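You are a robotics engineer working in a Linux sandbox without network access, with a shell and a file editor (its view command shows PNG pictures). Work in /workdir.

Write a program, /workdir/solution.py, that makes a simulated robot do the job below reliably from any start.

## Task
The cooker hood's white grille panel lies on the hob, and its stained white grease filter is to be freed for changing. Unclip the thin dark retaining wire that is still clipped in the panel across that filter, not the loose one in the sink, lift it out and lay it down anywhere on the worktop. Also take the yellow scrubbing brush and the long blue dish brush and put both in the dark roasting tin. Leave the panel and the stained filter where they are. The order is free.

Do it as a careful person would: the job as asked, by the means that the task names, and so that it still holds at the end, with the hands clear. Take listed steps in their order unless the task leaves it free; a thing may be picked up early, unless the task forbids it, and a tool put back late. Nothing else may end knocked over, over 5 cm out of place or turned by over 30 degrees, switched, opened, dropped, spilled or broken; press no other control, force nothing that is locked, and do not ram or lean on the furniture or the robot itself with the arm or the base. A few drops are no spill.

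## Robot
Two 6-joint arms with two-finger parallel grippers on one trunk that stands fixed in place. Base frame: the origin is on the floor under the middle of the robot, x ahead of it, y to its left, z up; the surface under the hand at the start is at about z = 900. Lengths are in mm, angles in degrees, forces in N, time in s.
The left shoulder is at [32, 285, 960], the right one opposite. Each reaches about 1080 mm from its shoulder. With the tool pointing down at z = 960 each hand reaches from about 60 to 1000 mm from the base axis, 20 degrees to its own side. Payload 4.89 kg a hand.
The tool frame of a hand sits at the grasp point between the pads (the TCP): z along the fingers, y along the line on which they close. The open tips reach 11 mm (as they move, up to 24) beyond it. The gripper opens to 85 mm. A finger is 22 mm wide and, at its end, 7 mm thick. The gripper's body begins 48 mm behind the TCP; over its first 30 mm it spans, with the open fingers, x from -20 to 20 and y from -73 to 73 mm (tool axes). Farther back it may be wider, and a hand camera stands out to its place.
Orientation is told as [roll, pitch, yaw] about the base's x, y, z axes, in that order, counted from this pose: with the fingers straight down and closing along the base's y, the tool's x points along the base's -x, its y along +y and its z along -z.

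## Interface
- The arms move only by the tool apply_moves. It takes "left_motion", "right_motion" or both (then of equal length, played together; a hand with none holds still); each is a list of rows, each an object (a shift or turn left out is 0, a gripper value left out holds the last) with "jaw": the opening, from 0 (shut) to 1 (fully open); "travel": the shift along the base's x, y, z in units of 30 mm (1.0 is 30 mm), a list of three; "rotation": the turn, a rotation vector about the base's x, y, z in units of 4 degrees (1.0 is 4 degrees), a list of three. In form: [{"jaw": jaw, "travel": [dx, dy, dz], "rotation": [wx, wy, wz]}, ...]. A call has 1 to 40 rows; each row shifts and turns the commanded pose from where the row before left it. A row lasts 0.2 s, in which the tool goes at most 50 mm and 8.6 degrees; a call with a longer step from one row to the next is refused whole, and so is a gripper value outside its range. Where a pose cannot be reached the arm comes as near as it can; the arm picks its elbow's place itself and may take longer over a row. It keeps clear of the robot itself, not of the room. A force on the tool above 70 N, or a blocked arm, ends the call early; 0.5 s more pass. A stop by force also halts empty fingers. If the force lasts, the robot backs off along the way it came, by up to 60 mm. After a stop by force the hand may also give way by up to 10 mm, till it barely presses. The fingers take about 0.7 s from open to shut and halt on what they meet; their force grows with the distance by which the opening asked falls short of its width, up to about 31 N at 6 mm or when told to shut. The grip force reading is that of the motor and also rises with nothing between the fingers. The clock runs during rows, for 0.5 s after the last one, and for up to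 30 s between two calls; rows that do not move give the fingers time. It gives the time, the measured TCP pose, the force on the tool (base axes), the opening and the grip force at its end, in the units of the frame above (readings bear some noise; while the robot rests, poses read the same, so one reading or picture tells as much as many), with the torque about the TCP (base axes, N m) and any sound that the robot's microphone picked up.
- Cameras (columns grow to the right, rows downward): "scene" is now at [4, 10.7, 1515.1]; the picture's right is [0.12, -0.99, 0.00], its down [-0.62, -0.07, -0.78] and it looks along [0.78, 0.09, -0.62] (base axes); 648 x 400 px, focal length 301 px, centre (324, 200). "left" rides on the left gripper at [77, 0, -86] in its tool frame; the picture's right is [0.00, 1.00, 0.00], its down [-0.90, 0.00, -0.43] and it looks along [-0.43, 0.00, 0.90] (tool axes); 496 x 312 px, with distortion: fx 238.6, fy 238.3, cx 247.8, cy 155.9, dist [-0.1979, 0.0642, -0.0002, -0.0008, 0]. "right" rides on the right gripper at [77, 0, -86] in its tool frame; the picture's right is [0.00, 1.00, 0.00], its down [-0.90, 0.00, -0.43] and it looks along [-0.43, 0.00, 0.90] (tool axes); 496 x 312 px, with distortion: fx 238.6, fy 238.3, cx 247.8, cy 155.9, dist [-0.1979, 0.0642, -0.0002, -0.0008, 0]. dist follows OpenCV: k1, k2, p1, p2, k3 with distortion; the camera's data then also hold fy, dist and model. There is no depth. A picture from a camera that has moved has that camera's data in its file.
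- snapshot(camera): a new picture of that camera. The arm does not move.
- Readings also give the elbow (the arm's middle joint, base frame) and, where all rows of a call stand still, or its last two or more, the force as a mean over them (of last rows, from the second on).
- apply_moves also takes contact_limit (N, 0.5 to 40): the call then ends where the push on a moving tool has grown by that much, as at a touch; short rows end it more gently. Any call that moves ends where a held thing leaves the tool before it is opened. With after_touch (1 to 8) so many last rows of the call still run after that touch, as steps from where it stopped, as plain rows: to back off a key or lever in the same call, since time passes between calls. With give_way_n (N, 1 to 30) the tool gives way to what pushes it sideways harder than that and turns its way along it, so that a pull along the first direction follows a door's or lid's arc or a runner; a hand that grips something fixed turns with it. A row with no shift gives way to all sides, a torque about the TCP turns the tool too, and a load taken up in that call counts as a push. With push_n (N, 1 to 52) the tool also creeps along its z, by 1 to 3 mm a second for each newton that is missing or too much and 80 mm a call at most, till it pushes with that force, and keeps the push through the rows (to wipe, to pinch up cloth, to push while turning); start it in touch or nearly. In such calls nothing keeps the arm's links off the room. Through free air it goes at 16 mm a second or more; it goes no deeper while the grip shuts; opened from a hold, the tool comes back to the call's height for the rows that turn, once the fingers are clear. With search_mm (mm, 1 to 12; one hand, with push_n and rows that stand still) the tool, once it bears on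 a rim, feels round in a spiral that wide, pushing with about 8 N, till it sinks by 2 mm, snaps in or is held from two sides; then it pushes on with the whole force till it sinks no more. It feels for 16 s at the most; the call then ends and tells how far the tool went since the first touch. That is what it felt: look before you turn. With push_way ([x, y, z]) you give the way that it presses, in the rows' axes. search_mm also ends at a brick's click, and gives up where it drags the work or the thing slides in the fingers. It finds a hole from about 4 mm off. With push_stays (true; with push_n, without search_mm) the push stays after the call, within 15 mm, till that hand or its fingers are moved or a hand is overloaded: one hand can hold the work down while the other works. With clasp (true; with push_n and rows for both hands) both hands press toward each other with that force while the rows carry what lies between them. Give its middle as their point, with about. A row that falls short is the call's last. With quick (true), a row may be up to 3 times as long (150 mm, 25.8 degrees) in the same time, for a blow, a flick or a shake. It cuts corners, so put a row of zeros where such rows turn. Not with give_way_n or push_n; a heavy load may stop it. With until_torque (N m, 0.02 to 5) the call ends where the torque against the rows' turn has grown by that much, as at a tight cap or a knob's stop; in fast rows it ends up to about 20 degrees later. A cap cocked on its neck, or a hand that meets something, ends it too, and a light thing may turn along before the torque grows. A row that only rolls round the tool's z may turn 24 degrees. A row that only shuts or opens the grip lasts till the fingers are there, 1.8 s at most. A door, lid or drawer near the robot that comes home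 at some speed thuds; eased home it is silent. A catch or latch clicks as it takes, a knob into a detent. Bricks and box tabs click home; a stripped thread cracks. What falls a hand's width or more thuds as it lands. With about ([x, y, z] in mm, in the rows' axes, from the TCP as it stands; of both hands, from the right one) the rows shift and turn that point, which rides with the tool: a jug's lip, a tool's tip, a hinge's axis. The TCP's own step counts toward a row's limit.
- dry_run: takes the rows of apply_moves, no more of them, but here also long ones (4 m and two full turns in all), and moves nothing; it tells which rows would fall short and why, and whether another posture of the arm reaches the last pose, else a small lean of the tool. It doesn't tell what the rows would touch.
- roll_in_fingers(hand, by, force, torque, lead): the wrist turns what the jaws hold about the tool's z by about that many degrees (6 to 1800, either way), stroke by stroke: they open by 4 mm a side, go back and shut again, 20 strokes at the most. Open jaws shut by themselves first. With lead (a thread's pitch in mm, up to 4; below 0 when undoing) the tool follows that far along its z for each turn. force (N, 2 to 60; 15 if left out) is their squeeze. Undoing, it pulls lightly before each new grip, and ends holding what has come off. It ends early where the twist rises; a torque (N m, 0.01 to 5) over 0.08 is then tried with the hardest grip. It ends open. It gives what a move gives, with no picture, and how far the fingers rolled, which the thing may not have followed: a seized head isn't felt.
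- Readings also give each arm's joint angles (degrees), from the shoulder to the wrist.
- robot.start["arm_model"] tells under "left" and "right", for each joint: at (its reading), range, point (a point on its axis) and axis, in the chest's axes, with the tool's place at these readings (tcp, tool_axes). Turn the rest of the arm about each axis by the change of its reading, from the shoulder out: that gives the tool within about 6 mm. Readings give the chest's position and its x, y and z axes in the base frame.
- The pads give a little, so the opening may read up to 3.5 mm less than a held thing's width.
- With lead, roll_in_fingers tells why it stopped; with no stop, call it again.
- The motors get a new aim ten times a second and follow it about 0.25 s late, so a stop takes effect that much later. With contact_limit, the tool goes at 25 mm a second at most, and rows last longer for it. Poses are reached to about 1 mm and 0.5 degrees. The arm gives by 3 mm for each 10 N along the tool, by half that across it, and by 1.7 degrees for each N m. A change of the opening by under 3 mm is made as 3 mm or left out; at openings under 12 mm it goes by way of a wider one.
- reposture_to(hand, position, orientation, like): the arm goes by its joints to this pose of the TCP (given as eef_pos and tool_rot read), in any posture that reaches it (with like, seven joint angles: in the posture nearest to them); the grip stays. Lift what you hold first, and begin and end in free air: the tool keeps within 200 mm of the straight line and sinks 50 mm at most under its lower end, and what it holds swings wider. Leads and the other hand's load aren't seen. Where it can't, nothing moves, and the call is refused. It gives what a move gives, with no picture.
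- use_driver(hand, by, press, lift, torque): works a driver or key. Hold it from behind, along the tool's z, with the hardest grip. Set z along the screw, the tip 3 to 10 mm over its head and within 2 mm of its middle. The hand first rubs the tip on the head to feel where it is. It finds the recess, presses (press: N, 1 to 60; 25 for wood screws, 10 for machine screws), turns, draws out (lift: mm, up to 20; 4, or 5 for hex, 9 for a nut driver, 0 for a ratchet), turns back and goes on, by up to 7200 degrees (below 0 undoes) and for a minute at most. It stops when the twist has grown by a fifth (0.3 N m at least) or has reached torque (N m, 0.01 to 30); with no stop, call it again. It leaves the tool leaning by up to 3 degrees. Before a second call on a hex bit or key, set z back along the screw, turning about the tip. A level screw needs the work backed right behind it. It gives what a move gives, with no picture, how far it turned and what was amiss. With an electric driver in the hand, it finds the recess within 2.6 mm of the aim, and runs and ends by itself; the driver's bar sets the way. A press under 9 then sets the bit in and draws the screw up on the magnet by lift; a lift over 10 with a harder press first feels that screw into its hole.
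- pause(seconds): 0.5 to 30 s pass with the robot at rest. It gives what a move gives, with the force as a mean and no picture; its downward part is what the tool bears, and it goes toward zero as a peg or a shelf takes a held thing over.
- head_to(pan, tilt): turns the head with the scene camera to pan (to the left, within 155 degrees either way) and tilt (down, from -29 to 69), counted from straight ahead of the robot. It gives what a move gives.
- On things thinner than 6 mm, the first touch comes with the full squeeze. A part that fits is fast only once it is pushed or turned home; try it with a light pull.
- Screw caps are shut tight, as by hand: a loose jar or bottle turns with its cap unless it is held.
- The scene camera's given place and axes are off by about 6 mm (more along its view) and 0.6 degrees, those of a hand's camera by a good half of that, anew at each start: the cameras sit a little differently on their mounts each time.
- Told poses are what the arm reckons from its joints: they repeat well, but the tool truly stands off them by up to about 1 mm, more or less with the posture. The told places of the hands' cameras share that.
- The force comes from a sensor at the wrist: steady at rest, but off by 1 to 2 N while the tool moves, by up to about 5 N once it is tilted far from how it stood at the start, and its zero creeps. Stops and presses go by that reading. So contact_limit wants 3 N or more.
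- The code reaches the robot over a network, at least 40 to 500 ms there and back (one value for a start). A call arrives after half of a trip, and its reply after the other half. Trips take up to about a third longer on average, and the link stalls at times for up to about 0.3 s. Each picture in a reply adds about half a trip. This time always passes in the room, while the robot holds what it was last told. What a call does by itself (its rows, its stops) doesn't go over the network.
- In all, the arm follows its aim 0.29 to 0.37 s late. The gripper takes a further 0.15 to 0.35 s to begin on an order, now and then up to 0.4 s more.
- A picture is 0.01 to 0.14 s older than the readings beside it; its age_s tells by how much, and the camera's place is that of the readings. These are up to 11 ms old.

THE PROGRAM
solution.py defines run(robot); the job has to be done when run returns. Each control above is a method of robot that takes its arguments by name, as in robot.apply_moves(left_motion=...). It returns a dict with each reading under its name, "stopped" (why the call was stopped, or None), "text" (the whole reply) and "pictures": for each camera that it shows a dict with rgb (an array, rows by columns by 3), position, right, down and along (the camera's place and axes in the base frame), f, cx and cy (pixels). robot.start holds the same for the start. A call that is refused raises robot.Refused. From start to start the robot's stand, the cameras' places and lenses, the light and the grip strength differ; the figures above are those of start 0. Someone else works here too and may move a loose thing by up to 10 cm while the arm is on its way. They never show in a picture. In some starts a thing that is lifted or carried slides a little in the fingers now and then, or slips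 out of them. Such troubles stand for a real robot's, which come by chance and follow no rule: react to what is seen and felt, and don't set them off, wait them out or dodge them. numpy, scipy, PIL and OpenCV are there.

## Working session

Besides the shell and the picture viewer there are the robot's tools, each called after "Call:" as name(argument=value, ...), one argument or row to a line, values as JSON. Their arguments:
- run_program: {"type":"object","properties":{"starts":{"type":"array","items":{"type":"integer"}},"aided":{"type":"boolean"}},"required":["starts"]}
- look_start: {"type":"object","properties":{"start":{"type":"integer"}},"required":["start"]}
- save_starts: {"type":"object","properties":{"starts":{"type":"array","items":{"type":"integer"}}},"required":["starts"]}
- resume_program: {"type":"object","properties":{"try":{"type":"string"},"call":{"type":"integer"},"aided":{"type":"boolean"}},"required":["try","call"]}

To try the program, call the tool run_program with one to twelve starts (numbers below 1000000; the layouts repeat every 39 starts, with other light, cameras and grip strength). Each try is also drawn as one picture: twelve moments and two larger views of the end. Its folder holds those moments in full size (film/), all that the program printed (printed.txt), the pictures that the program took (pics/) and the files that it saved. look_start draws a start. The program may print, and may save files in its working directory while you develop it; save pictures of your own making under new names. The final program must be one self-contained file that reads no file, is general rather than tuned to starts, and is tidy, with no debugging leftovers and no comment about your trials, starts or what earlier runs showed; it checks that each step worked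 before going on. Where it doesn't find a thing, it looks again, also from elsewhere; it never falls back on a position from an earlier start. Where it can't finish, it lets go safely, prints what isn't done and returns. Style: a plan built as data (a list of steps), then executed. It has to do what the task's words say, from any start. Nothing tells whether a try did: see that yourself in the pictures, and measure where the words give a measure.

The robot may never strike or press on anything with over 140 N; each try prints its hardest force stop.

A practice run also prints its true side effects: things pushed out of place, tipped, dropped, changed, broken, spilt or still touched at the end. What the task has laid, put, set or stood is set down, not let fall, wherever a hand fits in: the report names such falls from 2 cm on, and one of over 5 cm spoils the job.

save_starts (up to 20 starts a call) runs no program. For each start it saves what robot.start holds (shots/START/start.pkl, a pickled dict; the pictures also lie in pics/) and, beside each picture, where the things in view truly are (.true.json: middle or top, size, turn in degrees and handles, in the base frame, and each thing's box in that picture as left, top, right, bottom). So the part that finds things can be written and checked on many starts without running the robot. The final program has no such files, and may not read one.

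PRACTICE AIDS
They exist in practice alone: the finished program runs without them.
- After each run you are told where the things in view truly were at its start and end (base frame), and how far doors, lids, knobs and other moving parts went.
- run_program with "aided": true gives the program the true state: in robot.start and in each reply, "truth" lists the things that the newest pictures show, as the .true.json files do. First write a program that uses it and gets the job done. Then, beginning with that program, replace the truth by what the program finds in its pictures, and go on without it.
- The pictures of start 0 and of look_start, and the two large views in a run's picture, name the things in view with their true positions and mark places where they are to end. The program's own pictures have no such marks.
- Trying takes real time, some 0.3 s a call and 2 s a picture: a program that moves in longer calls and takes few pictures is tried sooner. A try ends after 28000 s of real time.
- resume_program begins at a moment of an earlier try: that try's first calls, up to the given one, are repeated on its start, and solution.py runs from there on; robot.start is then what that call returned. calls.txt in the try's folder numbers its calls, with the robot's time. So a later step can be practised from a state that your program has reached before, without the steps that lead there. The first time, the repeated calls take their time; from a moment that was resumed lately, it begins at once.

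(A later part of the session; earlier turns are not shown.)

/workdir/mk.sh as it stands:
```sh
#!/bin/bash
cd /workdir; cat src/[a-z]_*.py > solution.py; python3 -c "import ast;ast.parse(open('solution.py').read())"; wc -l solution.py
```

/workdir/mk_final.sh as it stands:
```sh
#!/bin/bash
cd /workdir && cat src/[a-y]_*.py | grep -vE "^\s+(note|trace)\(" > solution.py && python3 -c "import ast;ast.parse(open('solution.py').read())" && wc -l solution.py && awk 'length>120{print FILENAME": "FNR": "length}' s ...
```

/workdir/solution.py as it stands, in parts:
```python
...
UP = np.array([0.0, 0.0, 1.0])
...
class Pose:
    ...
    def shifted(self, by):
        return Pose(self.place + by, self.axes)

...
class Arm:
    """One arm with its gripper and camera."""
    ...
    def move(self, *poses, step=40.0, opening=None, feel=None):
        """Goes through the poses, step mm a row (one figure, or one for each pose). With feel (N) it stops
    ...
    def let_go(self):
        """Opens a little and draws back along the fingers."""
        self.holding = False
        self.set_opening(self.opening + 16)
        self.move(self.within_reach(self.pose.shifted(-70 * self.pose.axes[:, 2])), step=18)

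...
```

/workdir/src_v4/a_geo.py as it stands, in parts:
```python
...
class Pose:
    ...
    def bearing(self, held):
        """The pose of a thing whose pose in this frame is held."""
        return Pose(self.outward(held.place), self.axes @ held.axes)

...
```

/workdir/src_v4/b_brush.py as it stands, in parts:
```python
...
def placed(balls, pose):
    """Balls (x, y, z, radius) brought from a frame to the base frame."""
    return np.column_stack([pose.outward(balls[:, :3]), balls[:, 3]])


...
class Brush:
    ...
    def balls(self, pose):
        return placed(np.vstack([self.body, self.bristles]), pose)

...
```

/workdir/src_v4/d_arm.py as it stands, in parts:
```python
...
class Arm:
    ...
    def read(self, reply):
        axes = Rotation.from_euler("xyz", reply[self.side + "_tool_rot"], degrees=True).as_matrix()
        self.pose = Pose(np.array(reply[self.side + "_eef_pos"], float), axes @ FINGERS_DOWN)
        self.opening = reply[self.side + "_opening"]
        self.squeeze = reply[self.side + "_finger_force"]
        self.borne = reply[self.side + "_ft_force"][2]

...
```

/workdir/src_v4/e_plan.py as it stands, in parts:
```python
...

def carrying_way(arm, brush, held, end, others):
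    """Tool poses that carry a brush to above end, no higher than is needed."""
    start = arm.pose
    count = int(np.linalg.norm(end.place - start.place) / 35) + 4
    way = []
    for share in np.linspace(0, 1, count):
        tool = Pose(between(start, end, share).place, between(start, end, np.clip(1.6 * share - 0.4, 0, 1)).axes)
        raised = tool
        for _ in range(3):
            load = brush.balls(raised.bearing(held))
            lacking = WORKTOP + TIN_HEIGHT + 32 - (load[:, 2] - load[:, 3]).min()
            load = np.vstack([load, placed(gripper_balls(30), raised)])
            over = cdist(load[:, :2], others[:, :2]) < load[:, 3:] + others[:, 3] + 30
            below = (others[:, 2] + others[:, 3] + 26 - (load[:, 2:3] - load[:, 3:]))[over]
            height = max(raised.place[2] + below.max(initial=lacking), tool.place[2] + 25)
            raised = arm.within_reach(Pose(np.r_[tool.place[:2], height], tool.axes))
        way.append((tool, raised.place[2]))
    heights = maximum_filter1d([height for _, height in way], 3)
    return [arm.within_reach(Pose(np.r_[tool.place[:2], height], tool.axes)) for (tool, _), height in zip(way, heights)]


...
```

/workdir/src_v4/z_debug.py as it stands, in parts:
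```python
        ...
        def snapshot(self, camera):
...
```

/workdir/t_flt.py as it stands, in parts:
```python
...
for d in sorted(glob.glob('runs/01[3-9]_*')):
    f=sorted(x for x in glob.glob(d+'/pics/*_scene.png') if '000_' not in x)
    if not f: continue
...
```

```bash
cd /workdir && cp final_v1.py solution.py; for d in runs/031_start*; do echo $d; grep -B7 -A16 -m1 "STEP carry_brush" $d/log.txt | cut -c1-260; done
```

```text
runs/031_start203
   fit dish brush 0.32 [ 916.9 -172.2  985.9] [ 2.3 -8.6 87.8] 948.28
r t42.2 [ 907.8 -185.  1048.5] l[ 2.6 -8.7] tw86 F[ 0.4 -0.1 -0.1] o38.1 0.1   
r t47.5 [ 916.8 -183.2  989. ] l[ 2.5 -8.7] tw87 F[ 0.2 -0.4  0.2] o38.1 0.0 {'contact_limit': 3.5}  
   STEP grip_brush
   PIC 11 right
   fit dish brush 0.54 [ 917.3 -172.3  985.7] [ 1.3 -8.4 87.9] 948.38
r t49.4 [ 916.8 -183.3  989.1] l[ 2.5 -8.7] tw87 F[ 0.3 -0.5  0.3] o17.9 39.5   
   STEP carry_brush
   PIC 12 scene TRUE dish brush ([918.0, -167.0, 990.0], -92.0, 10)
   tin score 0.86 [504. 195. 900.]
   place [557.8 176.9 930.8] [-5.5 -9.9  0. ] 89.51 [1082, 1082, 1082, 1093, 1095, 1095, 1095, 1094, 1093, 1091, 1042, 1030, 1029, 1028, 1026, 1025, 1024, 1024]
r t58.7 [ 589.   144.9 1023.9] l[-5.2 -9.4] tw89 F[ 0.5 -0.4 -1.1] o17.9 39.9   
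r t60.1 [ 556.5  177.5 1023.2] l[-5.2 -9.4] tw89 F[ 0.5 -0.5 -0.7] o17.9 39.9   
   PIC 13 scene TRUE dish brush ([558.0, 195.0, 1014.0], -89.0, 14)
   tin score 0.66 [498. 192. 900.]
   STEP set_brush_down
r t66.3 [558.7 177.6 935. ] l[ -5.6 -10.5] tw90 F[ 0.5 -0.5  1.2] o17.9 39.1 {'contact_limit': 4.5} stopped in row 25 (right hand): the force on the tool changed by as mu 
   PIC 14 scene TRUE dish brush ([561.0, 194.0, 924.0], -91.0, 2)
   tin score 0.72 [504. 192. 900.]
r t68.2 [558.7 177.5 935. ] l[ -5.6 -10.4] tw90 F[ 0.4 -0.2 -0.3] o33.9 0.0   
r t69.8 [ 545.5  183.9 1002.8] l[ -5.6 -10.5] tw90 F[ 0.4 -0.2 -0.5] o33.9 0.1   
r t75.0 [ 329.6 -339.6 1320.4] l[0.1 0.1] tw0 F[0.3 0.1 0.2] o33.9 0.0   
   PIC 15 scene TRUE dish brush ([561.0, 194.0, 924.0], -91.0, 0)
   tin score 0.83 [504. 195. 900.]
runs/031_start6221
   fit dish brush 0.26 [ 917.9 -173.8  987.4] [ 1.9 -7.5 87.7] 951.79
r t43.6 [ 908.5 -186.7 1050.9] l[ 2.6 -8.6] tw87 F[-0.3  0.   0.7] o37.9 0.1   
r t48.9 [ 917.4 -185.4  990.9] l[ 2.6 -8.6] tw86 F[0.3 0.  0.5] o37.9 0.0 {'contact_limit': 3.5}  
   STEP grip_brush
   PIC 11 right
   fit dish brush 0.37 [ 917.7 -173.9  987.8] [ 0.5 -7.3 87.8] 952.55
r t50.7 [ 917.4 -185.5  990.9] l[ 2.4 -8.6] tw86 F[ 0.5 -0.2  1. ] o17.5 34.1   
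   STEP carry_brush
   PIC 12 scene TRUE dish brush ([919.0, -167.0, 990.0], -93.0, 10)
   tin score 0.85 [504. 201. 900.]
   place [558.1 179.2 930.3] [-4.5 -9.   0. ] 89.04 [1082, 1083, 1083, 1091, 1093, 1093, 1093, 1092, 1091, 1090, 1041, 1029, 1028, 1027, 1025, 1024, 1023, 1023]
r t60.0 [ 589.2  146.9 1023.6] l[-4.  -8.8] tw89 F[-0.1  0.  -0.6] o17.5 33.7   
r t61.2 [ 557.4  179.1 1023.1] l[-4.4 -8.9] tw89 F[ 0.5 -0.5 -0.1] o17.5 33.9   
   PIC 13 scene TRUE scrubbing brush ([823.0, -65.0, 991.0], -32.0, 0) TRUE dish brush ([558.0, 199.0, 1011.0], -93.0, 23)
   tin score 0.71 [513. 204. 900.]
   STEP set_brush_down
r t66.8 [558.8 179.7 941.2] l[-4.5 -8.9] tw89 F[0.2 0.1 1.2] o17.3 34.2 {'contact_limit': 4.5} stopped in row 22 (right hand): the force on the tool changed by as mu 
   PIC 14 scene TRUE dish brush ([559.0, 198.0, 927.0], -97.0, 24)
   tin score 0.76 [504. 198. 900.]
r t68.8 [558.8 179.7 941.2] l[-4.5 -8.9] tw89 F[-0.2 -0.1  0.9] o33.6 0.0   
r t70.3 [ 548.2  184.6 1010.4] l[-4.4 -9. ] tw89 F[ 0.  -0.3 -0.2] o33.6 0.0   
r t75.2 [ 330.2 -338.8 1319.2] l[ 0.3 -0.3] tw0 F[ 0.3 -0.3  0.4] o33.6 0.1   
   PIC 15 scene TRUE dish brush ([554.0, 198.0, 924.0], -97.0, 0)
   tin score 0.82 [504. 201. 900.]
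```

```bash
cd /workdir && cp -r src src_v5 && python3 - <<'E'
p='src/e_plan.py'
s=open(p).read()
old='''def carrying_way(arm, brush, held, end, others):'''
new='''def load_balls(brush, held, tool):
    """The balls of a carried brush. Bristles that stick out from the grip count as lower, since they may droop."""
    pose = tool.bearing(held)
    bristles = placed(brush.bristles, pose)
    overhang = np.linalg.norm((bristles[:, :3].mean(axis=0) - tool.place)[:2])
    return np.vstack([brush.balls(pose), bristles - [0, 0, overhang / 3, 0]])


def carrying_way(arm, brush, held, end, others):'''
assert s.count(old)==1
s=s.replace(old,new)
old='''            load = brush.balls(raised.bearing(held))\n'''
assert s.count(old)==1
s=s.replace(old,'''            load = load_balls(brush, held, raised)\n''')
open(p,'w').write(s)
E
./mk.sh
```

```text
1432 solution.py
```

Call:
run_program(
  starts=[6221,2047],
  aided=true,
)

```text
start 6221: the program ran to its end; ended at 264 s after 125 calls; force stops 0; side effects: none; picture: runs/032_start6221/film.png
truly, at the start (base frame, mm): hood grille panel middle [882.0, 0.0, 998.0], turned -90.0 degrees; scrubbing brush middle [837.0, -120.0, 991.0], turned 0.0 degrees; roasting tin middle [505.0, 200.0, 932.0], turned -90.0 degrees; dish brush middle [917.0, -167.0, 990.0], turned -92.0 degrees; front left knob middle [715.0, -262.0, 920.0], turned to 0.0 degrees (shut 0.0, open 170.0); oven temperature dial middle [347.0, -198.0, 806.0], turned to 0.0 degrees (shut 0.0, open 260.0)
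truly, at the end (base frame, mm): hood grille panel middle [882.0, -1.0, 998.0], turned -90.0 degrees; scrubbing brush middle [456.0, 203.0, 946.0], turned 90.0 degrees; roasting tin middle [505.0, 200.0, 932.0], turned -90.0 degrees; dish brush middle [558.0, 197.0, 924.0], turned -91.0 degrees
truly, parts that move: front left knob turns from 0 (shut) to 170 (open) degrees: 0 at the start, 0 to 0 on the way, 0 at the end; oven temperature dial turns from 0 (shut) to 260 (open) degrees: 0 at the start, 0 to 0 on the way, 0 at the end; left slide bolt slides from 0 (shut) to 12 (open) mm: 0 at the start, 0 to 0 on the way, 0 at the end; spray trigger turns from 0 (shut) to 20 (open) degrees: -0 at the start, -0 to -0 on the way, -0 at the end; back left knob turns from 0 (shut) to 170 (open) degrees: 0 at the start, 0 to 0 on the way, 0 at the end; back right knob turns from 0 (shut) to 170 (open) degrees: 0 at the start, 0 to 0 on the way, 0 at the end; front right knob turns from 0 (shut) to 170 (open) degrees: 0 at the start, 0 to 0 on the way, 0 at the end; oven mode dial turns from 0 (shut) to 270 (open) degrees: 0 at the start, 0 to 0 on the way, 0 at the end
put the scrubbing brush in the tin: it slipped out of the fingers
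Done. cpu 24

start 2047: the program ran to its end; ended at 243 s after 106 calls; force stops 0; side effects: none; picture: runs/032_start2047/film.png
truly, at the start (base frame, mm): hood grille panel middle [932.0, 0.0, 998.0], turned -90.0 degrees; scrubbing brush middle [887.0, -120.0, 991.0], turned 0.0 degrees; roasting tin middle [555.0, 200.0, 932.0], turned -90.0 degrees; dish brush middle [967.0, -167.0, 990.0], turned -92.0 degrees; oven temperature dial middle [397.0, -198.0, 806.0], turned to 0.0 degrees (shut 0.0, open 260.0)
truly, at the end (base frame, mm): hood grille panel middle [932.0, 0.0, 998.0], turned -90.0 degrees; scrubbing brush middle [509.0, 195.0, 946.0], turned 90.0 degrees; roasting tin middle [555.0, 200.0, 932.0], turned -90.0 degrees; dish brush middle [614.0, 191.0, 924.0], turned -94.0 degrees
truly, parts that move: oven temperature dial turns from 0 (shut) to 260 (open) degrees: 0 at the start, 0 to 0 on the way, 0 at the end; oven mode dial turns from 0 (shut) to 270 (open) degrees: 0 at the start, 0 to 0 on the way, 0 at the end; left slide bolt slides from 0 (shut) to 12 (open) mm: 0 at the start, 0 to 0 on the way, 0 at the end; spray trigger turns from 0 (shut) to 20 (open) degrees: -0 at the start, -0 to -0 on the way, -0 at the end; back left knob turns from 0 (shut) to 170 (open) degrees: 0 at the start, 0 to 0 on the way, 0 at the end; back right knob turns from 0 (shut) to 170 (open) degrees: 0 at the start, 0 to 0 on the way, 0 at the end; front right knob turns from 0 (shut) to 170 (open) degrees: 0 at the start, 0 to 0 on the way, 0 at the end; front left knob turns from 0 (shut) to 170 (open) degrees: 0 at the start, 0 to 0 on the way, 0 at the end
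Done. cpu 21
```

```bash
cd /workdir && cp final_v1.py solution.py; for d in runs/032_start*; do echo $d; grep -A11 "STEP carry_brush" $d/log.txt | grep -v "tin score" | cut -c1-230; done
```

```text
runs/032_start2047
   STEP carry_brush
   PIC 12 scene TRUE dish brush ([968.0, -167.0, 990.0], -94.0, 10)
   place [612.4 173.4 930.9] [ -1.9 -18.8   0. ] 89.56 [1088, 1088, 1088, 1121, 1123, 1123, 1123, 1122, 1121, 1119, 1070, 1056, 1055, 1054, 1053, 1052, 1051, 1051]
r t61.5 [ 644.   142.3 1051.1] l[ -1.7 -18.8] tw90 F[-0.2 -0.6  0. ] o17.9 26.7   
r t62.9 [ 612.9  173.4 1050.7] l[ -1.7 -18.8] tw90 F[-0.3 -0.2 -0.3] o17.9 26.8   
   PIC 13 scene TRUE dish brush ([614.0, 190.0, 1044.0], -93.0, 5)
   STEP set_brush_down
r t70.6 [613.3 173.7 931.5] l[ -2.2 -18.9] tw90 F[-0.2 -0.5  2.2] o17.9 26.3 {'contact_limit': 4.5} stopped in row 31 (right hand): the force on the tool changed by as mu 
   PIC 14 scene TRUE dish brush ([614.0, 190.0, 925.0], -94.0, 3)
--
   STEP carry_brush
   PIC 23 scene
   place [512.1 186.9 977.5] [ 8.   3.3 -0. ] 89.66 [1075, 1075, 1075, 1075, 1075, 1075, 1075, 1076, 1076, 1076, 1076, 1076, 1076, 1075, 1075, 1074, 1074]
r t121.5 [ 513.   186.4 1073.3] l[7.9 3.3] tw90 F[ 0.7 -0.1 -1.4] o25.5 26.6   
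   PIC 24 scene TRUE scrubbing brush ([510.0, 195.0, 1032.0], 90.0, 4)
   STEP set_brush_down
r t127.4 [511.5 186.7 989.9] l[8.2 3.2] tw90 F[-0.1  0.8  0.8] o25.5 27.3 {'contact_limit': 4.5} stopped in row 23 (right hand): the force on the tool changed by as mu 
   PIC 25 scene TRUE scrubbing brush ([509.0, 196.0, 948.0], 90.0, 3)
r t129.5 [511.5 186.6 990. ] l[8.1 3.2] tw90 F[-0.3  0.4  0.2] o42.0 0.0   
runs/032_start6221
   STEP carry_brush
   PIC 12 scene TRUE dish brush ([918.0, -167.0, 990.0], -92.0, 10)
   place [557.7 179.5 930.5] [-4.3 -9.   0. ] 89.47 [1084, 1084, 1084, 1118, 1120, 1120, 1120, 1119, 1118, 1116, 1067, 1056, 1054, 1053, 1052, 1051, 1050, 1050]
r t58.4 [ 589.2  146.9 1051.2] l[-4.1 -9.3] tw90 F[ 0.9 -0.9 -0.2] o18.0 34.0   
r t59.6 [ 557.2  179.  1050.7] l[-4.1 -9.2] tw90 F[ 0.3 -0.3 -0.4] o18.0 33.6   
   PIC 13 scene TRUE dish brush ([558.0, 196.0, 1046.0], -90.0, 3)
   STEP set_brush_down
r t67.2 [557.2 179.7 930.4] l[-4.7 -8.7] tw89 F[ 0.2 -0.3 -0.2] o18.0 34.0 {'contact_limit': 4.5} stopped in row 32 (right hand): the force on the tool changed by as mu 
   PIC 14 scene TRUE dish brush ([558.0, 197.0, 925.0], -91.0, 2)
--
   STEP carry_brush
   PIC 23 scene
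   place [457.5 194.6 978.2] [ 2.6  0.1 -0. ] 90.13 [1075, 1075, 1075, 1075, 1075, 1075, 1074, 1074, 1074, 1074, 1074, 1074, 1074, 1074, 1074, 1074, 1074]
r t108.3 [ 830.4 -119.7 1070.6] l[-0.1 -3.3] tw0 F[-0.3  0.1  0.1] o0.0 27.2  stopped in row 5 (right hand): the held thing left the tool; the comma 
   PRINT put the scrubbing brush in the tin: it slipped out of the fingers
r t113.2 [ 329.4 -339.7 1321. ] l[ 0.1 -0.1] tw0 F[-0.4  0.3  0.5] o0.0 27.0   
   PIC 24 scene TRUE scrubbing brush ([837.0, -119.0, 991.0], 1.0, 0)
r t117.3 [ 786.8  -92.5 1190.6] l[ -6.5 -14.4] tw-24 F[-0.7 -1.   0.5] o85.2 0.1   
   PIC 25 right
   fingers 0.34 [-2.3 -2.   4.7]
--
   STEP carry_brush
   PIC 32 scene TRUE scrubbing brush ([837.0, -118.0, 991.0], 1.0, 0)
   place [457.8 194.1 978. ] [ 2.5 -0.2  0. ] 89.8 [1075, 1075, 1075, 1075, 1075, 1075, 1075, 1074, 1074, 1074, 1074, 1074, 1074, 1074, 1074, 1074, 1074]
r t153.8 [ 459.   194.7 1073.4] l[ 2.4 -0.2] tw90 F[ 0.1 -0.2 -1.7] o25.7 33.4   
   PIC 33 scene TRUE scrubbing brush ([458.0, 202.0, 1040.0], 90.0, 1)
   STEP set_brush_down
r t160.3 [457.4 195.3 979.9] l[ 2.7 -0.3] tw90 F[ 0.6 -0.7  0.1] o25.7 33.5 {'contact_limit': 4.5} stopped in row 27 (right hand): the force on the tool changed by as mu 
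   PIC 34 scene TRUE scrubbing brush ([457.0, 203.0, 947.0], 90.0, 1)
r t162.3 [456.6 195.3 979.6] l[ 2.6 -0.3] tw90 F[ 0.2 -0.5  0.5] o41.5 0.1   
```

```bash
cd /workdir && ./mk_final.sh; diff final_v1.py solution.py; cp solution.py final_v2.py; md5sum solution.py; python3 -c "
L='ABCABCABCABCABCABCABCBCBCBCBCBCBCBCCCCC'
print([(s,L[s%39]) for s in (390,391,392,393,394,395,396,397,398,399,400,401)])"
```

```text
1382 solution.py
python3.13: No module named pyflakes
930a931,938
> def load_balls(brush, held, tool):
>     """The balls of a carried brush. Bristles that stick out from the grip count as lower, since they may droop."""
>     pose = tool.bearing(held)
>     bristles = placed(brush.bristles, pose)
>     overhang = np.linalg.norm((bristles[:, :3].mean(axis=0) - tool.place)[:2])
>     return np.vstack([brush.balls(pose), bristles - [0, 0, overhang / 3, 0]])
> 
> 
940c948
<             load = brush.balls(raised.bearing(held))
---
>             load = load_balls(brush, held, raised)
91e5906fff94cdc59f5a2ecfa6704521  solution.py
[(390, 'A'), (391, 'B'), (392, 'C'), (393, 'A'), (394, 'B'), (395, 'C'), (396, 'A'), (397, 'B'), (398, 'C'), (399, 'A'), (400, 'B'), (401, 'C')]
```

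Call:
run_program(
  starts=[390,391,392,393,394,395,396,397,398,399,400,401],
)

```text
start 390: the program ran to its end; ended at 257 s after 120 calls; force stops 0; side effects: none; picture: runs/033_start390/film.png
truly, at the start (base frame, mm): hood grille panel middle [882.0, -50.0, 998.0], turned -90.0 degrees; scrubbing brush middle [837.0, -170.0, 991.0], turned 0.0 degrees; roasting tin middle [505.0, 150.0, 932.0], turned -90.0 degrees; dish brush middle [917.0, -217.0, 990.0], turned -92.0 degrees; oven temperature dial middle [347.0, -248.0, 806.0], turned to 0.0 degrees (shut 0.0, open 260.0); oven mode dial middle [347.0, 92.0, 806.0], turned to 0.0 degrees (shut 0.0, open 270.0)
truly, at the end (base frame, mm): hood grille panel middle [882.0, -51.0, 998.0], turned -90.0 degrees; scrubbing brush middle [462.0, 146.0, 946.0], turned -91.0 degrees; roasting tin middle [505.0, 150.0, 932.0], turned -90.0 degrees; dish brush middle [567.0, 148.0, 924.0], turned -90.0 degrees
truly, parts that move: oven temperature dial turns from 0 (shut) to 260 (open) degrees: 0 at the start, 0 to 0 on the way, 0 at the end; oven mode dial turns from 0 (shut) to 270 (open) degrees: 0 at the start, 0 to 0 on the way, 0 at the end; left slide bolt slides from 0 (shut) to 12 (open) mm: 0 at the start, 0 to 0 on the way, 0 at the end; spray trigger turns from 0 (shut) to 20 (open) degrees: -0 at the start, -0 to -0 on the way, -0 at the end; back left knob turns from 0 (shut) to 170 (open) degrees: 0 at the start, 0 to 0 on the way, 0 at the end; back right knob turns from 0 (shut) to 170 (open) degrees: 0 at the start, 0 to 0 on the way, 0 at the end; front right knob turns from 0 (shut) to 170 (open) degrees: 0 at the start, 0 to 0 on the way, 0 at the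 end; front left knob turns from 0 (shut) to 170 (open) degrees: 0 at the start, 0 to 0 on the way, 0 at the end
put the dish brush in the tin: it does not come down on the tin's floor
Done.

start 391: the program ran to its end; ended at 222 s after 103 calls; force stops 0; side effects: none; picture: runs/033_start391/film.png
truly, at the start (base frame, mm): hood grille panel middle [932.0, 0.0, 998.0], turned -90.0 degrees; scrubbing brush middle [887.0, -120.0, 991.0], turned 0.0 degrees; roasting tin middle [555.0, 200.0, 932.0], turned -90.0 degrees; dish brush middle [967.0, -167.0, 990.0], turned -92.0 degrees
truly, at the end (base frame, mm): hood grille panel middle [932.0, 1.0, 998.0], turned -90.0 degrees; scrubbing brush middle [508.0, 197.0, 946.0], turned 90.0 degrees; roasting tin middle [555.0, 200.0, 932.0], turned -90.0 degrees; dish brush middle [611.0, 191.0, 924.0], turned -92.0 degrees
truly, parts that move: oven mode dial turns from 0 (shut) to 270 (open) degrees: 0 at the start, 0 to 0 on the way, 0 at the end; front left knob turns from 0 (shut) to 170 (open) degrees: 0 at the start, 0 to 0 on the way, 0 at the end; left slide bolt slides from 0 (shut) to 12 (open) mm: 0 at the start, 0 to 0 on the way, -0 at the end; spray trigger turns from 0 (shut) to 20 (open) degrees: -0 at the start, -0 to -0 on the way, -0 at the end; back left knob turns from 0 (shut) to 170 (open) degrees: 0 at the start, 0 to 0 on the way, 0 at the end; back right knob turns from 0 (shut) to 170 (open) degrees: 0 at the start, 0 to 0 on the way, 0 at the end; front right knob turns from 0 (shut) to 170 (open) degrees: 0 at the start, 0 to 0 on the way, 0 at the end; top drawer unit drawer slides from 0 (shut) to 475 (open) mm: 0 at the start, 0 to 0 on the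 way, 0 at the end
Done.

start 392: the program ran to its end; ended at 225 s after 103 calls; force stops 0; side effects: none; picture: runs/033_start392/film.png
truly, at the start (base frame, mm): hood grille panel middle [882.0, 0.0, 998.0], turned -90.0 degrees; scrubbing brush middle [837.0, -120.0, 991.0], turned 0.0 degrees; roasting tin middle [505.0, 200.0, 932.0], turned -90.0 degrees; dish brush middle [917.0, -167.0, 990.0], turned -92.0 degrees
truly, at the end (base frame, mm): hood grille panel middle [883.0, 1.0, 998.0], turned -90.0 degrees; scrubbing brush middle [457.0, 198.0, 946.0], turned 89.0 degrees; roasting tin middle [505.0, 200.0, 932.0], turned -90.0 degrees; dish brush middle [563.0, 193.0, 924.0], turned -91.0 degrees
truly, parts that move: oven mode dial turns from 0 (shut) to 270 (open) degrees: 0 at the start, 0 to 0 on the way, 0 at the end; left slide bolt slides from 0 (shut) to 12 (open) mm: 0 at the start, 0 to 0 on the way, 0 at the end; spray trigger turns from 0 (shut) to 20 (open) degrees: -0 at the start, -0 to -0 on the way, -0 at the end; back left knob turns from 0 (shut) to 170 (open) degrees: 0 at the start, 0 to 0 on the way, 0 at the end; back right knob turns from 0 (shut) to 170 (open) degrees: 0 at the start, 0 to 0 on the way, 0 at the end; front right knob turns from 0 (shut) to 170 (open) degrees: 0 at the start, 0 to 0 on the way, 0 at the end; front left knob turns from 0 (shut) to 170 (open) degrees: 0 at the start, 0 to 0 on the way, 0 at the end; top drawer unit drawer slides from 0 (shut) to 475 (open) mm: 0 at the start, 0 to 0 on the way, 0 at the end
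Done.

start 393: the program ran to its end; ended at 227 s after 106 calls; force stops 0; side effects: none; picture: runs/033_start393/film.png
truly, at the start (base frame, mm): hood grille panel middle [882.0, -50.0, 998.0], turned -90.0 degrees; scrubbing brush middle [837.0, -170.0, 991.0], turned 0.0 degrees; roasting tin middle [505.0, 150.0, 932.0], turned -90.0 degrees; dish brush middle [917.0, -217.0, 990.0], turned -92.0 degrees
truly, at the end (base frame, mm): hood grille panel middle [882.0, -50.0, 998.0], turned -90.0 degrees; scrubbing brush middle [462.0, 141.0, 946.0], turned -90.0 degrees; roasting tin middle [505.0, 150.0, 932.0], turned -90.0 degrees; dish brush middle [562.0, 141.0, 924.0], turned -90.0 degrees
truly, parts that move: front left knob turns from 0 (shut) to 170 (open) degrees: 0 at the start, 0 to 0 on the way, 0 at the end; left slide bolt slides from 0 (shut) to 12 (open) mm: 0 at the start, 0 to 0 on the way, 0 at the end; spray trigger turns from 0 (shut) to 20 (open) degrees: -0 at the start, -0 to -0 on the way, -0 at the end; back left knob turns from 0 (shut) to 170 (open) degrees: 0 at the start, 0 to 0 on the way, 0 at the end; back right knob turns from 0 (shut) to 170 (open) degrees: 0 at the start, 0 to 0 on the way, 0 at the end; front right knob turns from 0 (shut) to 170 (open) degrees: 0 at the start, 0 to 0 on the way, 0 at the end; oven mode dial turns from 0 (shut) to 270 (open) degrees: 0 at the start, 0 to 0 on the way, 0 at the end; top drawer unit drawer slides from 0 (shut) to 475 (open) mm: 0 at the start, 0 to 0 on the way, 0 at the end
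Done.

start 394: the program ran to its end; ended at 234 s after 105 calls; force stops 0; side effects: none; picture: runs/033_start394/film.png
truly, at the start (base frame, mm): hood grille panel middle [932.0, 0.0, 998.0], turned -90.0 degrees; scrubbing brush middle [887.0, -120.0, 991.0], turned 0.0 degrees; roasting tin middle [555.0, 200.0, 932.0], turned -90.0 degrees; dish brush middle [967.0, -167.0, 990.0], turned -92.0 degrees; oven mode dial middle [397.0, 142.0, 806.0], turned to 0.0 degrees (shut 0.0, open 270.0)
truly, at the end (base frame, mm): hood grille panel middle [932.0, 1.0, 998.0], turned -90.0 degrees; scrubbing brush middle [504.0, 201.0, 946.0], turned 90.0 degrees; roasting tin middle [555.0, 200.0, 932.0], turned -90.0 degrees; dish brush middle [603.0, 198.0, 924.0], turned -92.0 degrees
truly, parts that move: oven mode dial turns from 0 (shut) to 270 (open) degrees: 0 at the start, 0 to 0 on the way, 0 at the end; front left knob turns from 0 (shut) to 170 (open) degrees: 0 at the start, 0 to 0 on the way, 0 at the end; left slide bolt slides from 0 (shut) to 12 (open) mm: 0 at the start, 0 to 0 on the way, 0 at the end; spray trigger turns from 0 (shut) to 20 (open) degrees: -0 at the start, -0 to -0 on the way, -0 at the end; back left knob turns from 0 (shut) to 170 (open) degrees: 0 at the start, 0 to 0 on the way, 0 at the end; front right knob turns from 0 (shut) to 170 (open) degrees: 0 at the start, 0 to 0 on the way, 0 at the end; top drawer unit drawer slides from 0 (shut) to 475 (open) mm: 0 at the start, 0 to 0 on the way, 0 at the end; oven temperature dial turns from 0 (shut) to 260 (open) degrees: 0 at the start, 0 to 0 on the way, 0 at the end
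Done.

start 395: the program ran to its end; ended at 237 s after 105 calls; force stops 0; side effects: none; picture: runs/033_start395/film.png
truly, at the start (base frame, mm): hood grille panel middle [882.0, 0.0, 998.0], turned -90.0 degrees; scrubbing brush middle [837.0, -120.0, 991.0], turned 0.0 degrees; roasting tin middle [505.0, 200.0, 932.0], turned -90.0 degrees; dish brush middle [917.0, -167.0, 990.0], turned -92.0 degrees
truly, at the end (base frame, mm): hood grille panel middle [882.0, 0.0, 998.0], turned -90.0 degrees; scrubbing brush middle [461.0, 195.0, 946.0], turned 90.0 degrees; roasting tin middle [505.0, 200.0, 932.0], turned -90.0 degrees; dish brush middle [563.0, 190.0, 924.0], turned -91.0 degrees
truly, parts that move: oven mode dial turns from 0 (shut) to 270 (open) degrees: 0 at the start, 0 to 0 on the way, 0 at the end; front left knob turns from 0 (shut) to 170 (open) degrees: 0 at the start, 0 to 0 on the way, 0 at the end; left slide bolt slides from 0 (shut) to 12 (open) mm: 0 at the start, 0 to 0 on the way, 0 at the end; spray trigger turns from 0 (shut) to 20 (open) degrees: -0 at the start, -0 to -0 on the way, -0 at the end; back left knob turns from 0 (shut) to 170 (open) degrees: 0 at the start, 0 to 0 on the way, 0 at the end; back right knob turns from 0 (shut) to 170 (open) degrees: 0 at the start, 0 to 0 on the way, 0 at the end; front right knob turns from 0 (shut) to 170 (open) degrees: 0 at the start, 0 to 0 on the way, 0 at the end; top drawer unit drawer slides from 0 (shut) to 475 (open) mm: 0 at the start, 0 to 0 on the way, 0 at the end
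Done.

start 396: the program ran to its end; ended at 226 s after 105 calls; force stops 0; side effects: none; picture: runs/033_start396/film.png
truly, at the start (base frame, mm): hood grille panel middle [882.0, -50.0, 998.0], turned -90.0 degrees; scrubbing brush middle [837.0, -170.0, 991.0], turned 0.0 degrees; roasting tin middle [505.0, 150.0, 932.0], turned -90.0 degrees; dish brush middle [917.0, -217.0, 990.0], turned -92.0 degrees; front left knob middle [715.0, -312.0, 920.0], turned to 0.0 degrees (shut 0.0, open 170.0); oven mode dial middle [347.0, 92.0, 806.0], turned to 0.0 degrees (shut 0.0, open 270.0); back left knob middle [871.0, -312.0, 920.0], turned to 0.0 degrees (shut 0.0, open 170.0)
truly, at the end (base frame, mm): hood grille panel middle [882.0, -49.0, 998.0], turned -90.0 degrees; scrubbing brush middle [462.0, 156.0, 946.0], turned 87.0 degrees; roasting tin middle [505.0, 150.0, 932.0], turned -90.0 degrees; dish brush middle [563.0, 145.0, 924.0], turned -94.0 degrees
truly, parts that move: front left knob turns from 0 (shut) to 170 (open) degrees: 0 at the start, 0 to 0 on the way, 0 at the end; oven mode dial turns from 0 (shut) to 270 (open) degrees: 0 at the start, 0 to 0 on the way, 0 at the end; back left knob turns from 0 (shut) to 170 (open) degrees: 0 at the start, 0 to 0 on the way, 0 at the end; left slide bolt slides from 0 (shut) to 12 (open) mm: 0 at the start, 0 to 0 on the way, 0 at the end; spray trigger turns from 0 (shut) to 20 (open) degrees: -0 at the start, -0 to -0 on the way, -0 at the end; back right knob turns from 0 (shut) to 170 (open) degrees: 0 at the start, 0 to 0 on the way, 0 at the end; front right knob turns from 0 (shut) to 170 (open) degrees: 0 at the start, 0 to 0 on the way, 0 at the end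; top drawer unit drawer slides from 0 (shut) to 475 (open) mm: 0 at the start, 0 to 0 on the way, 0 at the end
Done.

start 397: the program ran to its end; ended at 246 s after 106 calls; force stops 0; side effects: none; picture: runs/033_start397/film.png
truly, at the start (base frame, mm): hood grille panel middle [932.0, 0.0, 998.0], turned -90.0 degrees; scrubbing brush middle [887.0, -120.0, 991.0], turned 0.0 degrees; roasting tin middle [555.0, 200.0, 932.0], turned -90.0 degrees; dish brush middle [967.0, -167.0, 990.0], turned -92.0 degrees; front left knob middle [765.0, -262.0, 920.0], turned to 0.0 degrees (shut 0.0, open 170.0); oven temperature dial middle [397.0, -198.0, 806.0], turned to 0.0 degrees (shut 0.0, open 260.0); oven mode dial middle [397.0, 142.0, 806.0], turned to 0.0 degrees (shut 0.0, open 270.0)
truly, at the end (base frame, mm): hood grille panel middle [932.0, 0.0, 998.0], turned -90.0 degrees; scrubbing brush middle [510.0, 196.0, 946.0], turned 90.0 degrees; roasting tin middle [555.0, 200.0, 932.0], turned -90.0 degrees; dish brush middle [614.0, 195.0, 924.0], turned -93.0 degrees
truly, parts that move: front left knob turns from 0 (shut) to 170 (open) degrees: 0 at the start, 0 to 0 on the way, 0 at the end; oven temperature dial turns from 0 (shut) to 260 (open) degrees: 0 at the start, 0 to 0 on the way, 0 at the end; oven mode dial turns from 0 (shut) to 270 (open) degrees: 0 at the start, 0 to 0 on the way, 0 at the end; left slide bolt slides from 0 (shut) to 12 (open) mm: 0 at the start, 0 to 0 on the way, 0 at the end; spray trigger turns from 0 (shut) to 20 (open) degrees: -0 at the start, -0 to -0 on the way, -0 at the end; back left knob turns from 0 (shut) to 170 (open) degrees: 0 at the start, 0 to 0 on the way,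 0 at the end; front right knob turns from 0 (shut) to 170 (open) degrees: 0 at the start, 0 to 0 on the way, 0 at the end; top drawer unit drawer slides from 0 (shut) to 475 (open) mm: 0 at the start, 0 to 0 on the way, 0 at the end
Done.

start 398: the program ran to its end; ended at 238 s after 103 calls; force stops 0; side effects: none; picture: runs/033_start398/film.png
truly, at the start (base frame, mm): hood grille panel middle [882.0, 0.0, 998.0], turned -90.0 degrees; scrubbing brush middle [837.0, -120.0, 991.0], turned 0.0 degrees; roasting tin middle [505.0, 200.0, 932.0], turned -90.0 degrees; dish brush middle [917.0, -167.0, 990.0], turned -92.0 degrees
truly, at the end (base frame, mm): hood grille panel middle [882.0, 0.0, 998.0], turned -90.0 degrees; scrubbing brush middle [451.0, 199.0, 946.0], turned 90.0 degrees; roasting tin middle [505.0, 200.0, 932.0], turned -90.0 degrees; dish brush middle [554.0, 192.0, 924.0], turned -90.0 degrees
truly, parts that move: oven mode dial turns from 0 (shut) to 270 (open) degrees: 0 at the start, 0 to 0 on the way, 0 at the end; left slide bolt slides from 0 (shut) to 12 (open) mm: 0 at the start, 0 to 0 on the way, 0 at the end; spray trigger turns from 0 (shut) to 20 (open) degrees: -0 at the start, -0 to -0 on the way, -0 at the end; back left knob turns from 0 (shut) to 170 (open) degrees: 0 at the start, 0 to 0 on the way, 0 at the end; front right knob turns from 0 (shut) to 170 (open) degrees: 0 at the start, 0 to 0 on the way, 0 at the end; back right knob turns from 0 (shut) to 170 (open) degrees: 0 at the start, 0 to 0 on the way, 0 at the end; front left knob turns from 0 (shut) to 170 (open) degrees: 0 at the start, 0 to 0 on the way, 0 at the end; top drawer unit drawer slides from 0 (shut)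 to 475 (open) mm: 0 at the start, 0 to 0 on the way, 0 at the end
Done.

start 399: the program ran to its end; ended at 238 s after 106 calls; force stops 0; side effects: none; picture: runs/033_start399/film.png
truly, at the start (base frame, mm): hood grille panel middle [882.0, -50.0, 998.0], turned -90.0 degrees; scrubbing brush middle [837.0, -170.0, 991.0], turned 0.0 degrees; roasting tin middle [505.0, 150.0, 932.0], turned -90.0 degrees; dish brush middle [917.0, -217.0, 990.0], turned -92.0 degrees; oven mode dial middle [347.0, 92.0, 806.0], turned to 0.0 degrees (shut 0.0, open 270.0); front left knob middle [715.0, -312.0, 920.0], turned to 0.0 degrees (shut 0.0, open 170.0)
truly, at the end (base frame, mm): hood grille panel middle [882.0, -50.0, 998.0], turned -90.0 degrees; scrubbing brush middle [459.0, 151.0, 946.0], turned 90.0 degrees; roasting tin middle [505.0, 150.0, 932.0], turned -90.0 degrees; dish brush middle [561.0, 149.0, 924.0], turned -91.0 degrees
truly, parts that move: oven mode dial turns from 0 (shut) to 270 (open) degrees: 0 at the start, 0 to 0 on the way, 0 at the end; front left knob turns from 0 (shut) to 170 (open) degrees: 0 at the start, 0 to 0 on the way, 0 at the end; left slide bolt slides from 0 (shut) to 12 (open) mm: 0 at the start, 0 to 0 on the way, -0 at the end; spray trigger turns from 0 (shut) to 20 (open) degrees: -0 at the start, -0 to -0 on the way, -0 at the end; back left knob turns from 0 (shut) to 170 (open) degrees: 0 at the start, 0 to 0 on the way, 0 at the end; back right knob turns from 0 (shut) to 170 (open) degrees: 0 at the start, 0 to 0 on the way, 0 at the end; front right knob turns from 0 (shut) to 170 (open) degrees: 0 at the start, 0 to 0 on the way, 0 at the end; top drawer unit drawer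 slides from 0 (shut) to 475 (open) mm: 0 at the start, 0 to 0 on the way, 0 at the end
Done.

start 400: the program ran to its end; ended at 238 s after 105 calls; force stops 0; side effects: none; picture: runs/033_start400/film.png
truly, at the start (base frame, mm): hood grille panel middle [932.0, 0.0, 998.0], turned -90.0 degrees; scrubbing brush middle [887.0, -120.0, 991.0], turned 0.0 degrees; roasting tin middle [555.0, 200.0, 932.0], turned -90.0 degrees; dish brush middle [967.0, -167.0, 990.0], turned -92.0 degrees; oven mode dial middle [397.0, 142.0, 806.0], turned to 0.0 degrees (shut 0.0, open 270.0); oven temperature dial middle [397.0, -198.0, 806.0], turned to 0.0 degrees (shut 0.0, open 260.0)
truly, at the end (base frame, mm): hood grille panel middle [932.0, 0.0, 998.0], turned -90.0 degrees; scrubbing brush middle [513.0, 196.0, 946.0], turned 89.0 degrees; roasting tin middle [555.0, 200.0, 932.0], turned -90.0 degrees; dish brush middle [612.0, 192.0, 924.0], turned -96.0 degrees
truly, parts that move: oven mode dial turns from 0 (shut) to 270 (open) degrees: 0 at the start, 0 to 0 on the way, 0 at the end; oven temperature dial turns from 0 (shut) to 260 (open) degrees: 0 at the start, 0 to 0 on the way, 0 at the end; left slide bolt slides from 0 (shut) to 12 (open) mm: 0 at the start, 0 to 0 on the way, 0 at the end; spray trigger turns from 0 (shut) to 20 (open) degrees: -0 at the start, -0 to -0 on the way, -0 at the end; back left knob turns from 0 (shut) to 170 (open) degrees: 0 at the start, 0 to 0 on the way, 0 at the end; front right knob turns from 0 (shut) to 170 (open) degrees: 0 at the start, 0 to 0 on the way, 0 at the end; top drawer unit drawer slides from 0 (shut) to 475 (open) mm: 0 at the start, 0 to 0 on the way, 0 at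 the end; right slide bolt slides from 0 (shut) to 12 (open) mm: 0 at the start, 0 to 0 on the way, 0 at the end
Done.

start 401: the program ran to its end; ended at 232 s after 105 calls; force stops 0; side effects: none; picture: runs/033_start401/film.png
truly, at the start (base frame, mm): hood grille panel middle [882.0, 0.0, 998.0], turned -90.0 degrees; scrubbing brush middle [837.0, -120.0, 991.0], turned 0.0 degrees; roasting tin middle [505.0, 200.0, 932.0], turned -90.0 degrees; dish brush middle [917.0, -167.0, 990.0], turned -92.0 degrees; oven mode dial middle [347.0, 142.0, 806.0], turned to 0.0 degrees (shut 0.0, open 270.0)
truly, at the end (base frame, mm): hood grille panel middle [883.0, 0.0, 998.0], turned -90.0 degrees; scrubbing brush middle [460.0, 196.0, 946.0], turned 90.0 degrees; roasting tin middle [505.0, 200.0, 932.0], turned -90.0 degrees; dish brush middle [560.0, 195.0, 924.0], turned -90.0 degrees
truly, parts that move: oven mode dial turns from 0 (shut) to 270 (open) degrees: 0 at the start, 0 to 0 on the way, 0 at the end; left slide bolt slides from 0 (shut) to 12 (open) mm: 0 at the start, 0 to 0 on the way, 0 at the end; spray trigger turns from 0 (shut) to 20 (open) degrees: -0 at the start, -0 to -0 on the way, -0 at the end; back left knob turns from 0 (shut) to 170 (open) degrees: 0 at the start, 0 to 0 on the way, 0 at the end; back right knob turns from 0 (shut) to 170 (open) degrees: 0 at the start, 0 to 0 on the way, 0 at the end; front right knob turns from 0 (shut) to 170 (open) degrees: 0 at the start, 0 to 0 on the way, 0 at the end; front left knob turns from 0 (shut) to 170 (open) degrees: 0 at the start, 0 to 0 on the way, 0 at the end; top drawer unit drawer slides from 0 (shut) to 475 (open) mm: 0 at the start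, 0 to 0 on the way, 0 at the end
Done.
```

```bash
cd /workdir && sed -n 26,56p runs/033_start390/calls.txt | tr '\n' ';'; echo; python3 - <<'E'
import cv2,numpy as np,glob,os
d='runs/033_start390/pics/'
fs=sorted(glob.glob(d+'*_scene.png'))[5:17]
ims=[]
for f in fs:
    im=cv2.resize(cv2.imread(f)[110:290,230:470],None,fx=1.6,fy=1.6,interpolation=cv2.INTER_CUBIC)
    cv2.putText(im,os.path.basename(f),(5,15),0,0.5,(0,0,255),1); ims.append(im)
H,W=ims[0].shape[:2]
o=np.zeros((3*H,4*W,3),np.uint8)
for n,i in enumerate(ims): o[n//4*H:(n//4+1)*H,n%4*W:(n%4+1)*W]=i
cv2.imwrite('v/a.png',o)
E
```

```text
26 49.9 s snapshot;27 59.0 s apply_moves;28 60.3 s apply_moves;29 60.5 s snapshot;30 64.4 s apply_moves;31 64.5 s snapshot;32 66.7 s apply_moves;33 66.8 s snapshot;34 69.8 s apply_moves;35 70.0 s snapshot;36 74.1 s apply_moves;37 74.2 s snapshot;38 76.6 s apply_moves;39 76.7 s snapshot;40 79.7 s apply_moves;41 79.8 s snapshot;42 84.2 s apply_moves;43 84.3 s snapshot;44 86.6 s apply_moves;45 86.7 s snapshot;46 89.7 s apply_moves;47 89.9 s snapshot;48 96.7 s apply_moves;49 98.2 s apply_moves;50 99.8 s apply_moves;51 104.0 s apply_moves;52 104.1 s snapshot;53 108.3 s apply_moves;54 108.4 s snapshot;55 111.4 s apply_moves;56 111.5 s snapshot;
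```

View /workdir/v/a.png

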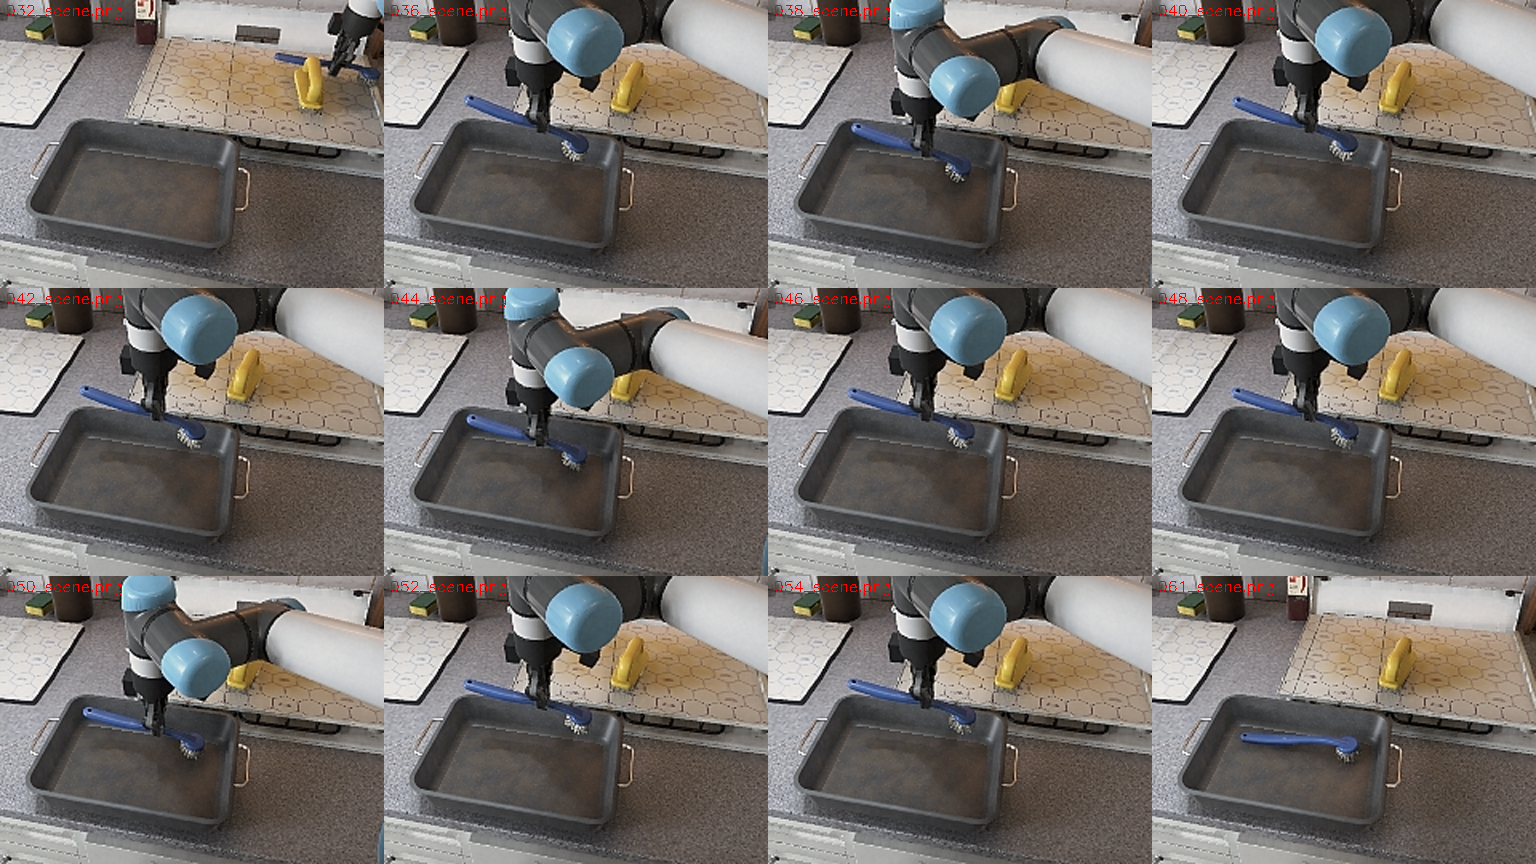

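```bash
cd /workdir && cp final_v2.py solution.py && cat >> solution.py <<'E'


def run(robot):
    arm = Arm(robot, "right")
    arm.holding = True
    def show(tag):
        r = robot.snapshot(camera="scene")
        T = r.get('truth') or []
        T = T['things'] if isinstance(T, dict) else T
        print(tag, arm.pose.place.round(1), 'Fz', arm.borne, 'open', arm.opening, [(t['name'], t['centre'], t.get('tilt')) for t in T if t['name'] in ('dish brush', 'roasting tin')])
    show('start')
    end = Pose(np.r_[arm.pose.place[:2], 930.5], arm.pose.axes)
    print(arm.move(end.shifted(25 * UP), end.shifted(-22 * UP), step=(5, 2.5), feel=4.5))
    show('touch')
    print(arm.move(end, step=2.5, feel=8))
    show('press')
    arm.let_go()
    show('released')
E
```

```text
(no output)
```

Call:
resume_program(
  try="033_start390",
  call=29,
  aided=true,
)

```text
start 390: the program ran to its end; ended at 73 s after 8 calls; force stops 0; side effects: none; picture: runs/034_start390/film.png
truly, at the start (base frame, mm): hood grille panel middle [882.0, -50.0, 998.0], turned -90.0 degrees; scrubbing brush middle [837.0, -170.0, 991.0], turned 0.0 degrees; roasting tin middle [505.0, 150.0, 932.0], turned -90.0 degrees; dish brush middle [917.0, -217.0, 990.0], turned -92.0 degrees; oven temperature dial middle [347.0, -248.0, 806.0], turned to 0.0 degrees (shut 0.0, open 260.0); oven mode dial middle [347.0, 92.0, 806.0], turned to 0.0 degrees (shut 0.0, open 270.0)
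truly, at the end (base frame, mm): hood grille panel middle [882.0, -50.0, 998.0], turned -90.0 degrees; scrubbing brush middle [792.0, -31.0, 991.0], turned -13.0 degrees; roasting tin middle [505.0, 150.0, 932.0], turned -90.0 degrees; dish brush middle [568.0, 147.0, 924.0], turned -90.0 degrees; oven mode dial middle [347.0, 92.0, 806.0], turned to 0.0 degrees (shut 0.0, open 270.0); retaining wire middle [861.0, 97.0, 954.0], turned -90.0 degrees; left pan support middle [900.0, 84.0, 925.0], turned -90.0 degrees; used grease filter middle [859.0, -46.0, 948.0], its own corners [[675.0, 220.0, 948.0], [672.0, -311.0, 948.0], [1042.0, -314.0, 948.0], [1045.0, 219.0, 948.0]], 100% lying open; right pan support middle [898.0, -133.0, 925.0], turned -90.0 degrees
truly, parts that move: oven temperature dial turns from 0 (shut) to 260 (open) degrees: 0 at the start, 0 to 0 on the way, 0 at the end; oven mode dial turns from 0 (shut) to 270 (open) degrees: 0 at the start, 0 to 0 on the way, 0 at the end; top drawer unit drawer slides from 0 (shut) to 475 (open) mm: 0 at the start, 0 to 0 on the way, 0 at the end
start [ 562.2  125.6 1051.1] Fz -0.6 open 17.2 [('roasting tin', [505.0, 150.0, 932.0], 0), ('dish brush', [566.0, 148.0, 1032.0], 29)]
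True
touch [562.6 126.  991.5] Fz -1.3 open 17.2 [('roasting tin', [505.0, 150.0, 932.0], 0), ('dish brush', [566.0, 149.0, 972.0], 25)]
True
press [562.3 125.9 950. ] Fz 0.8 open 17.2 [('roasting tin', [505.0, 150.0, 932.0], 0), ('dish brush', [567.0, 147.0, 924.0], 5)]
released [ 553.1  127.8 1019.1] Fz -0.9 open 32.7 [('roasting tin', [505.0, 150.0, 932.0], 0), ('dish brush', [568.0, 147.0, 924.0], 0)]
```

```bash
cd /workdir && cp solution.py t_press.py && cp final_v2.py solution.py
```

```text
(no output)
```

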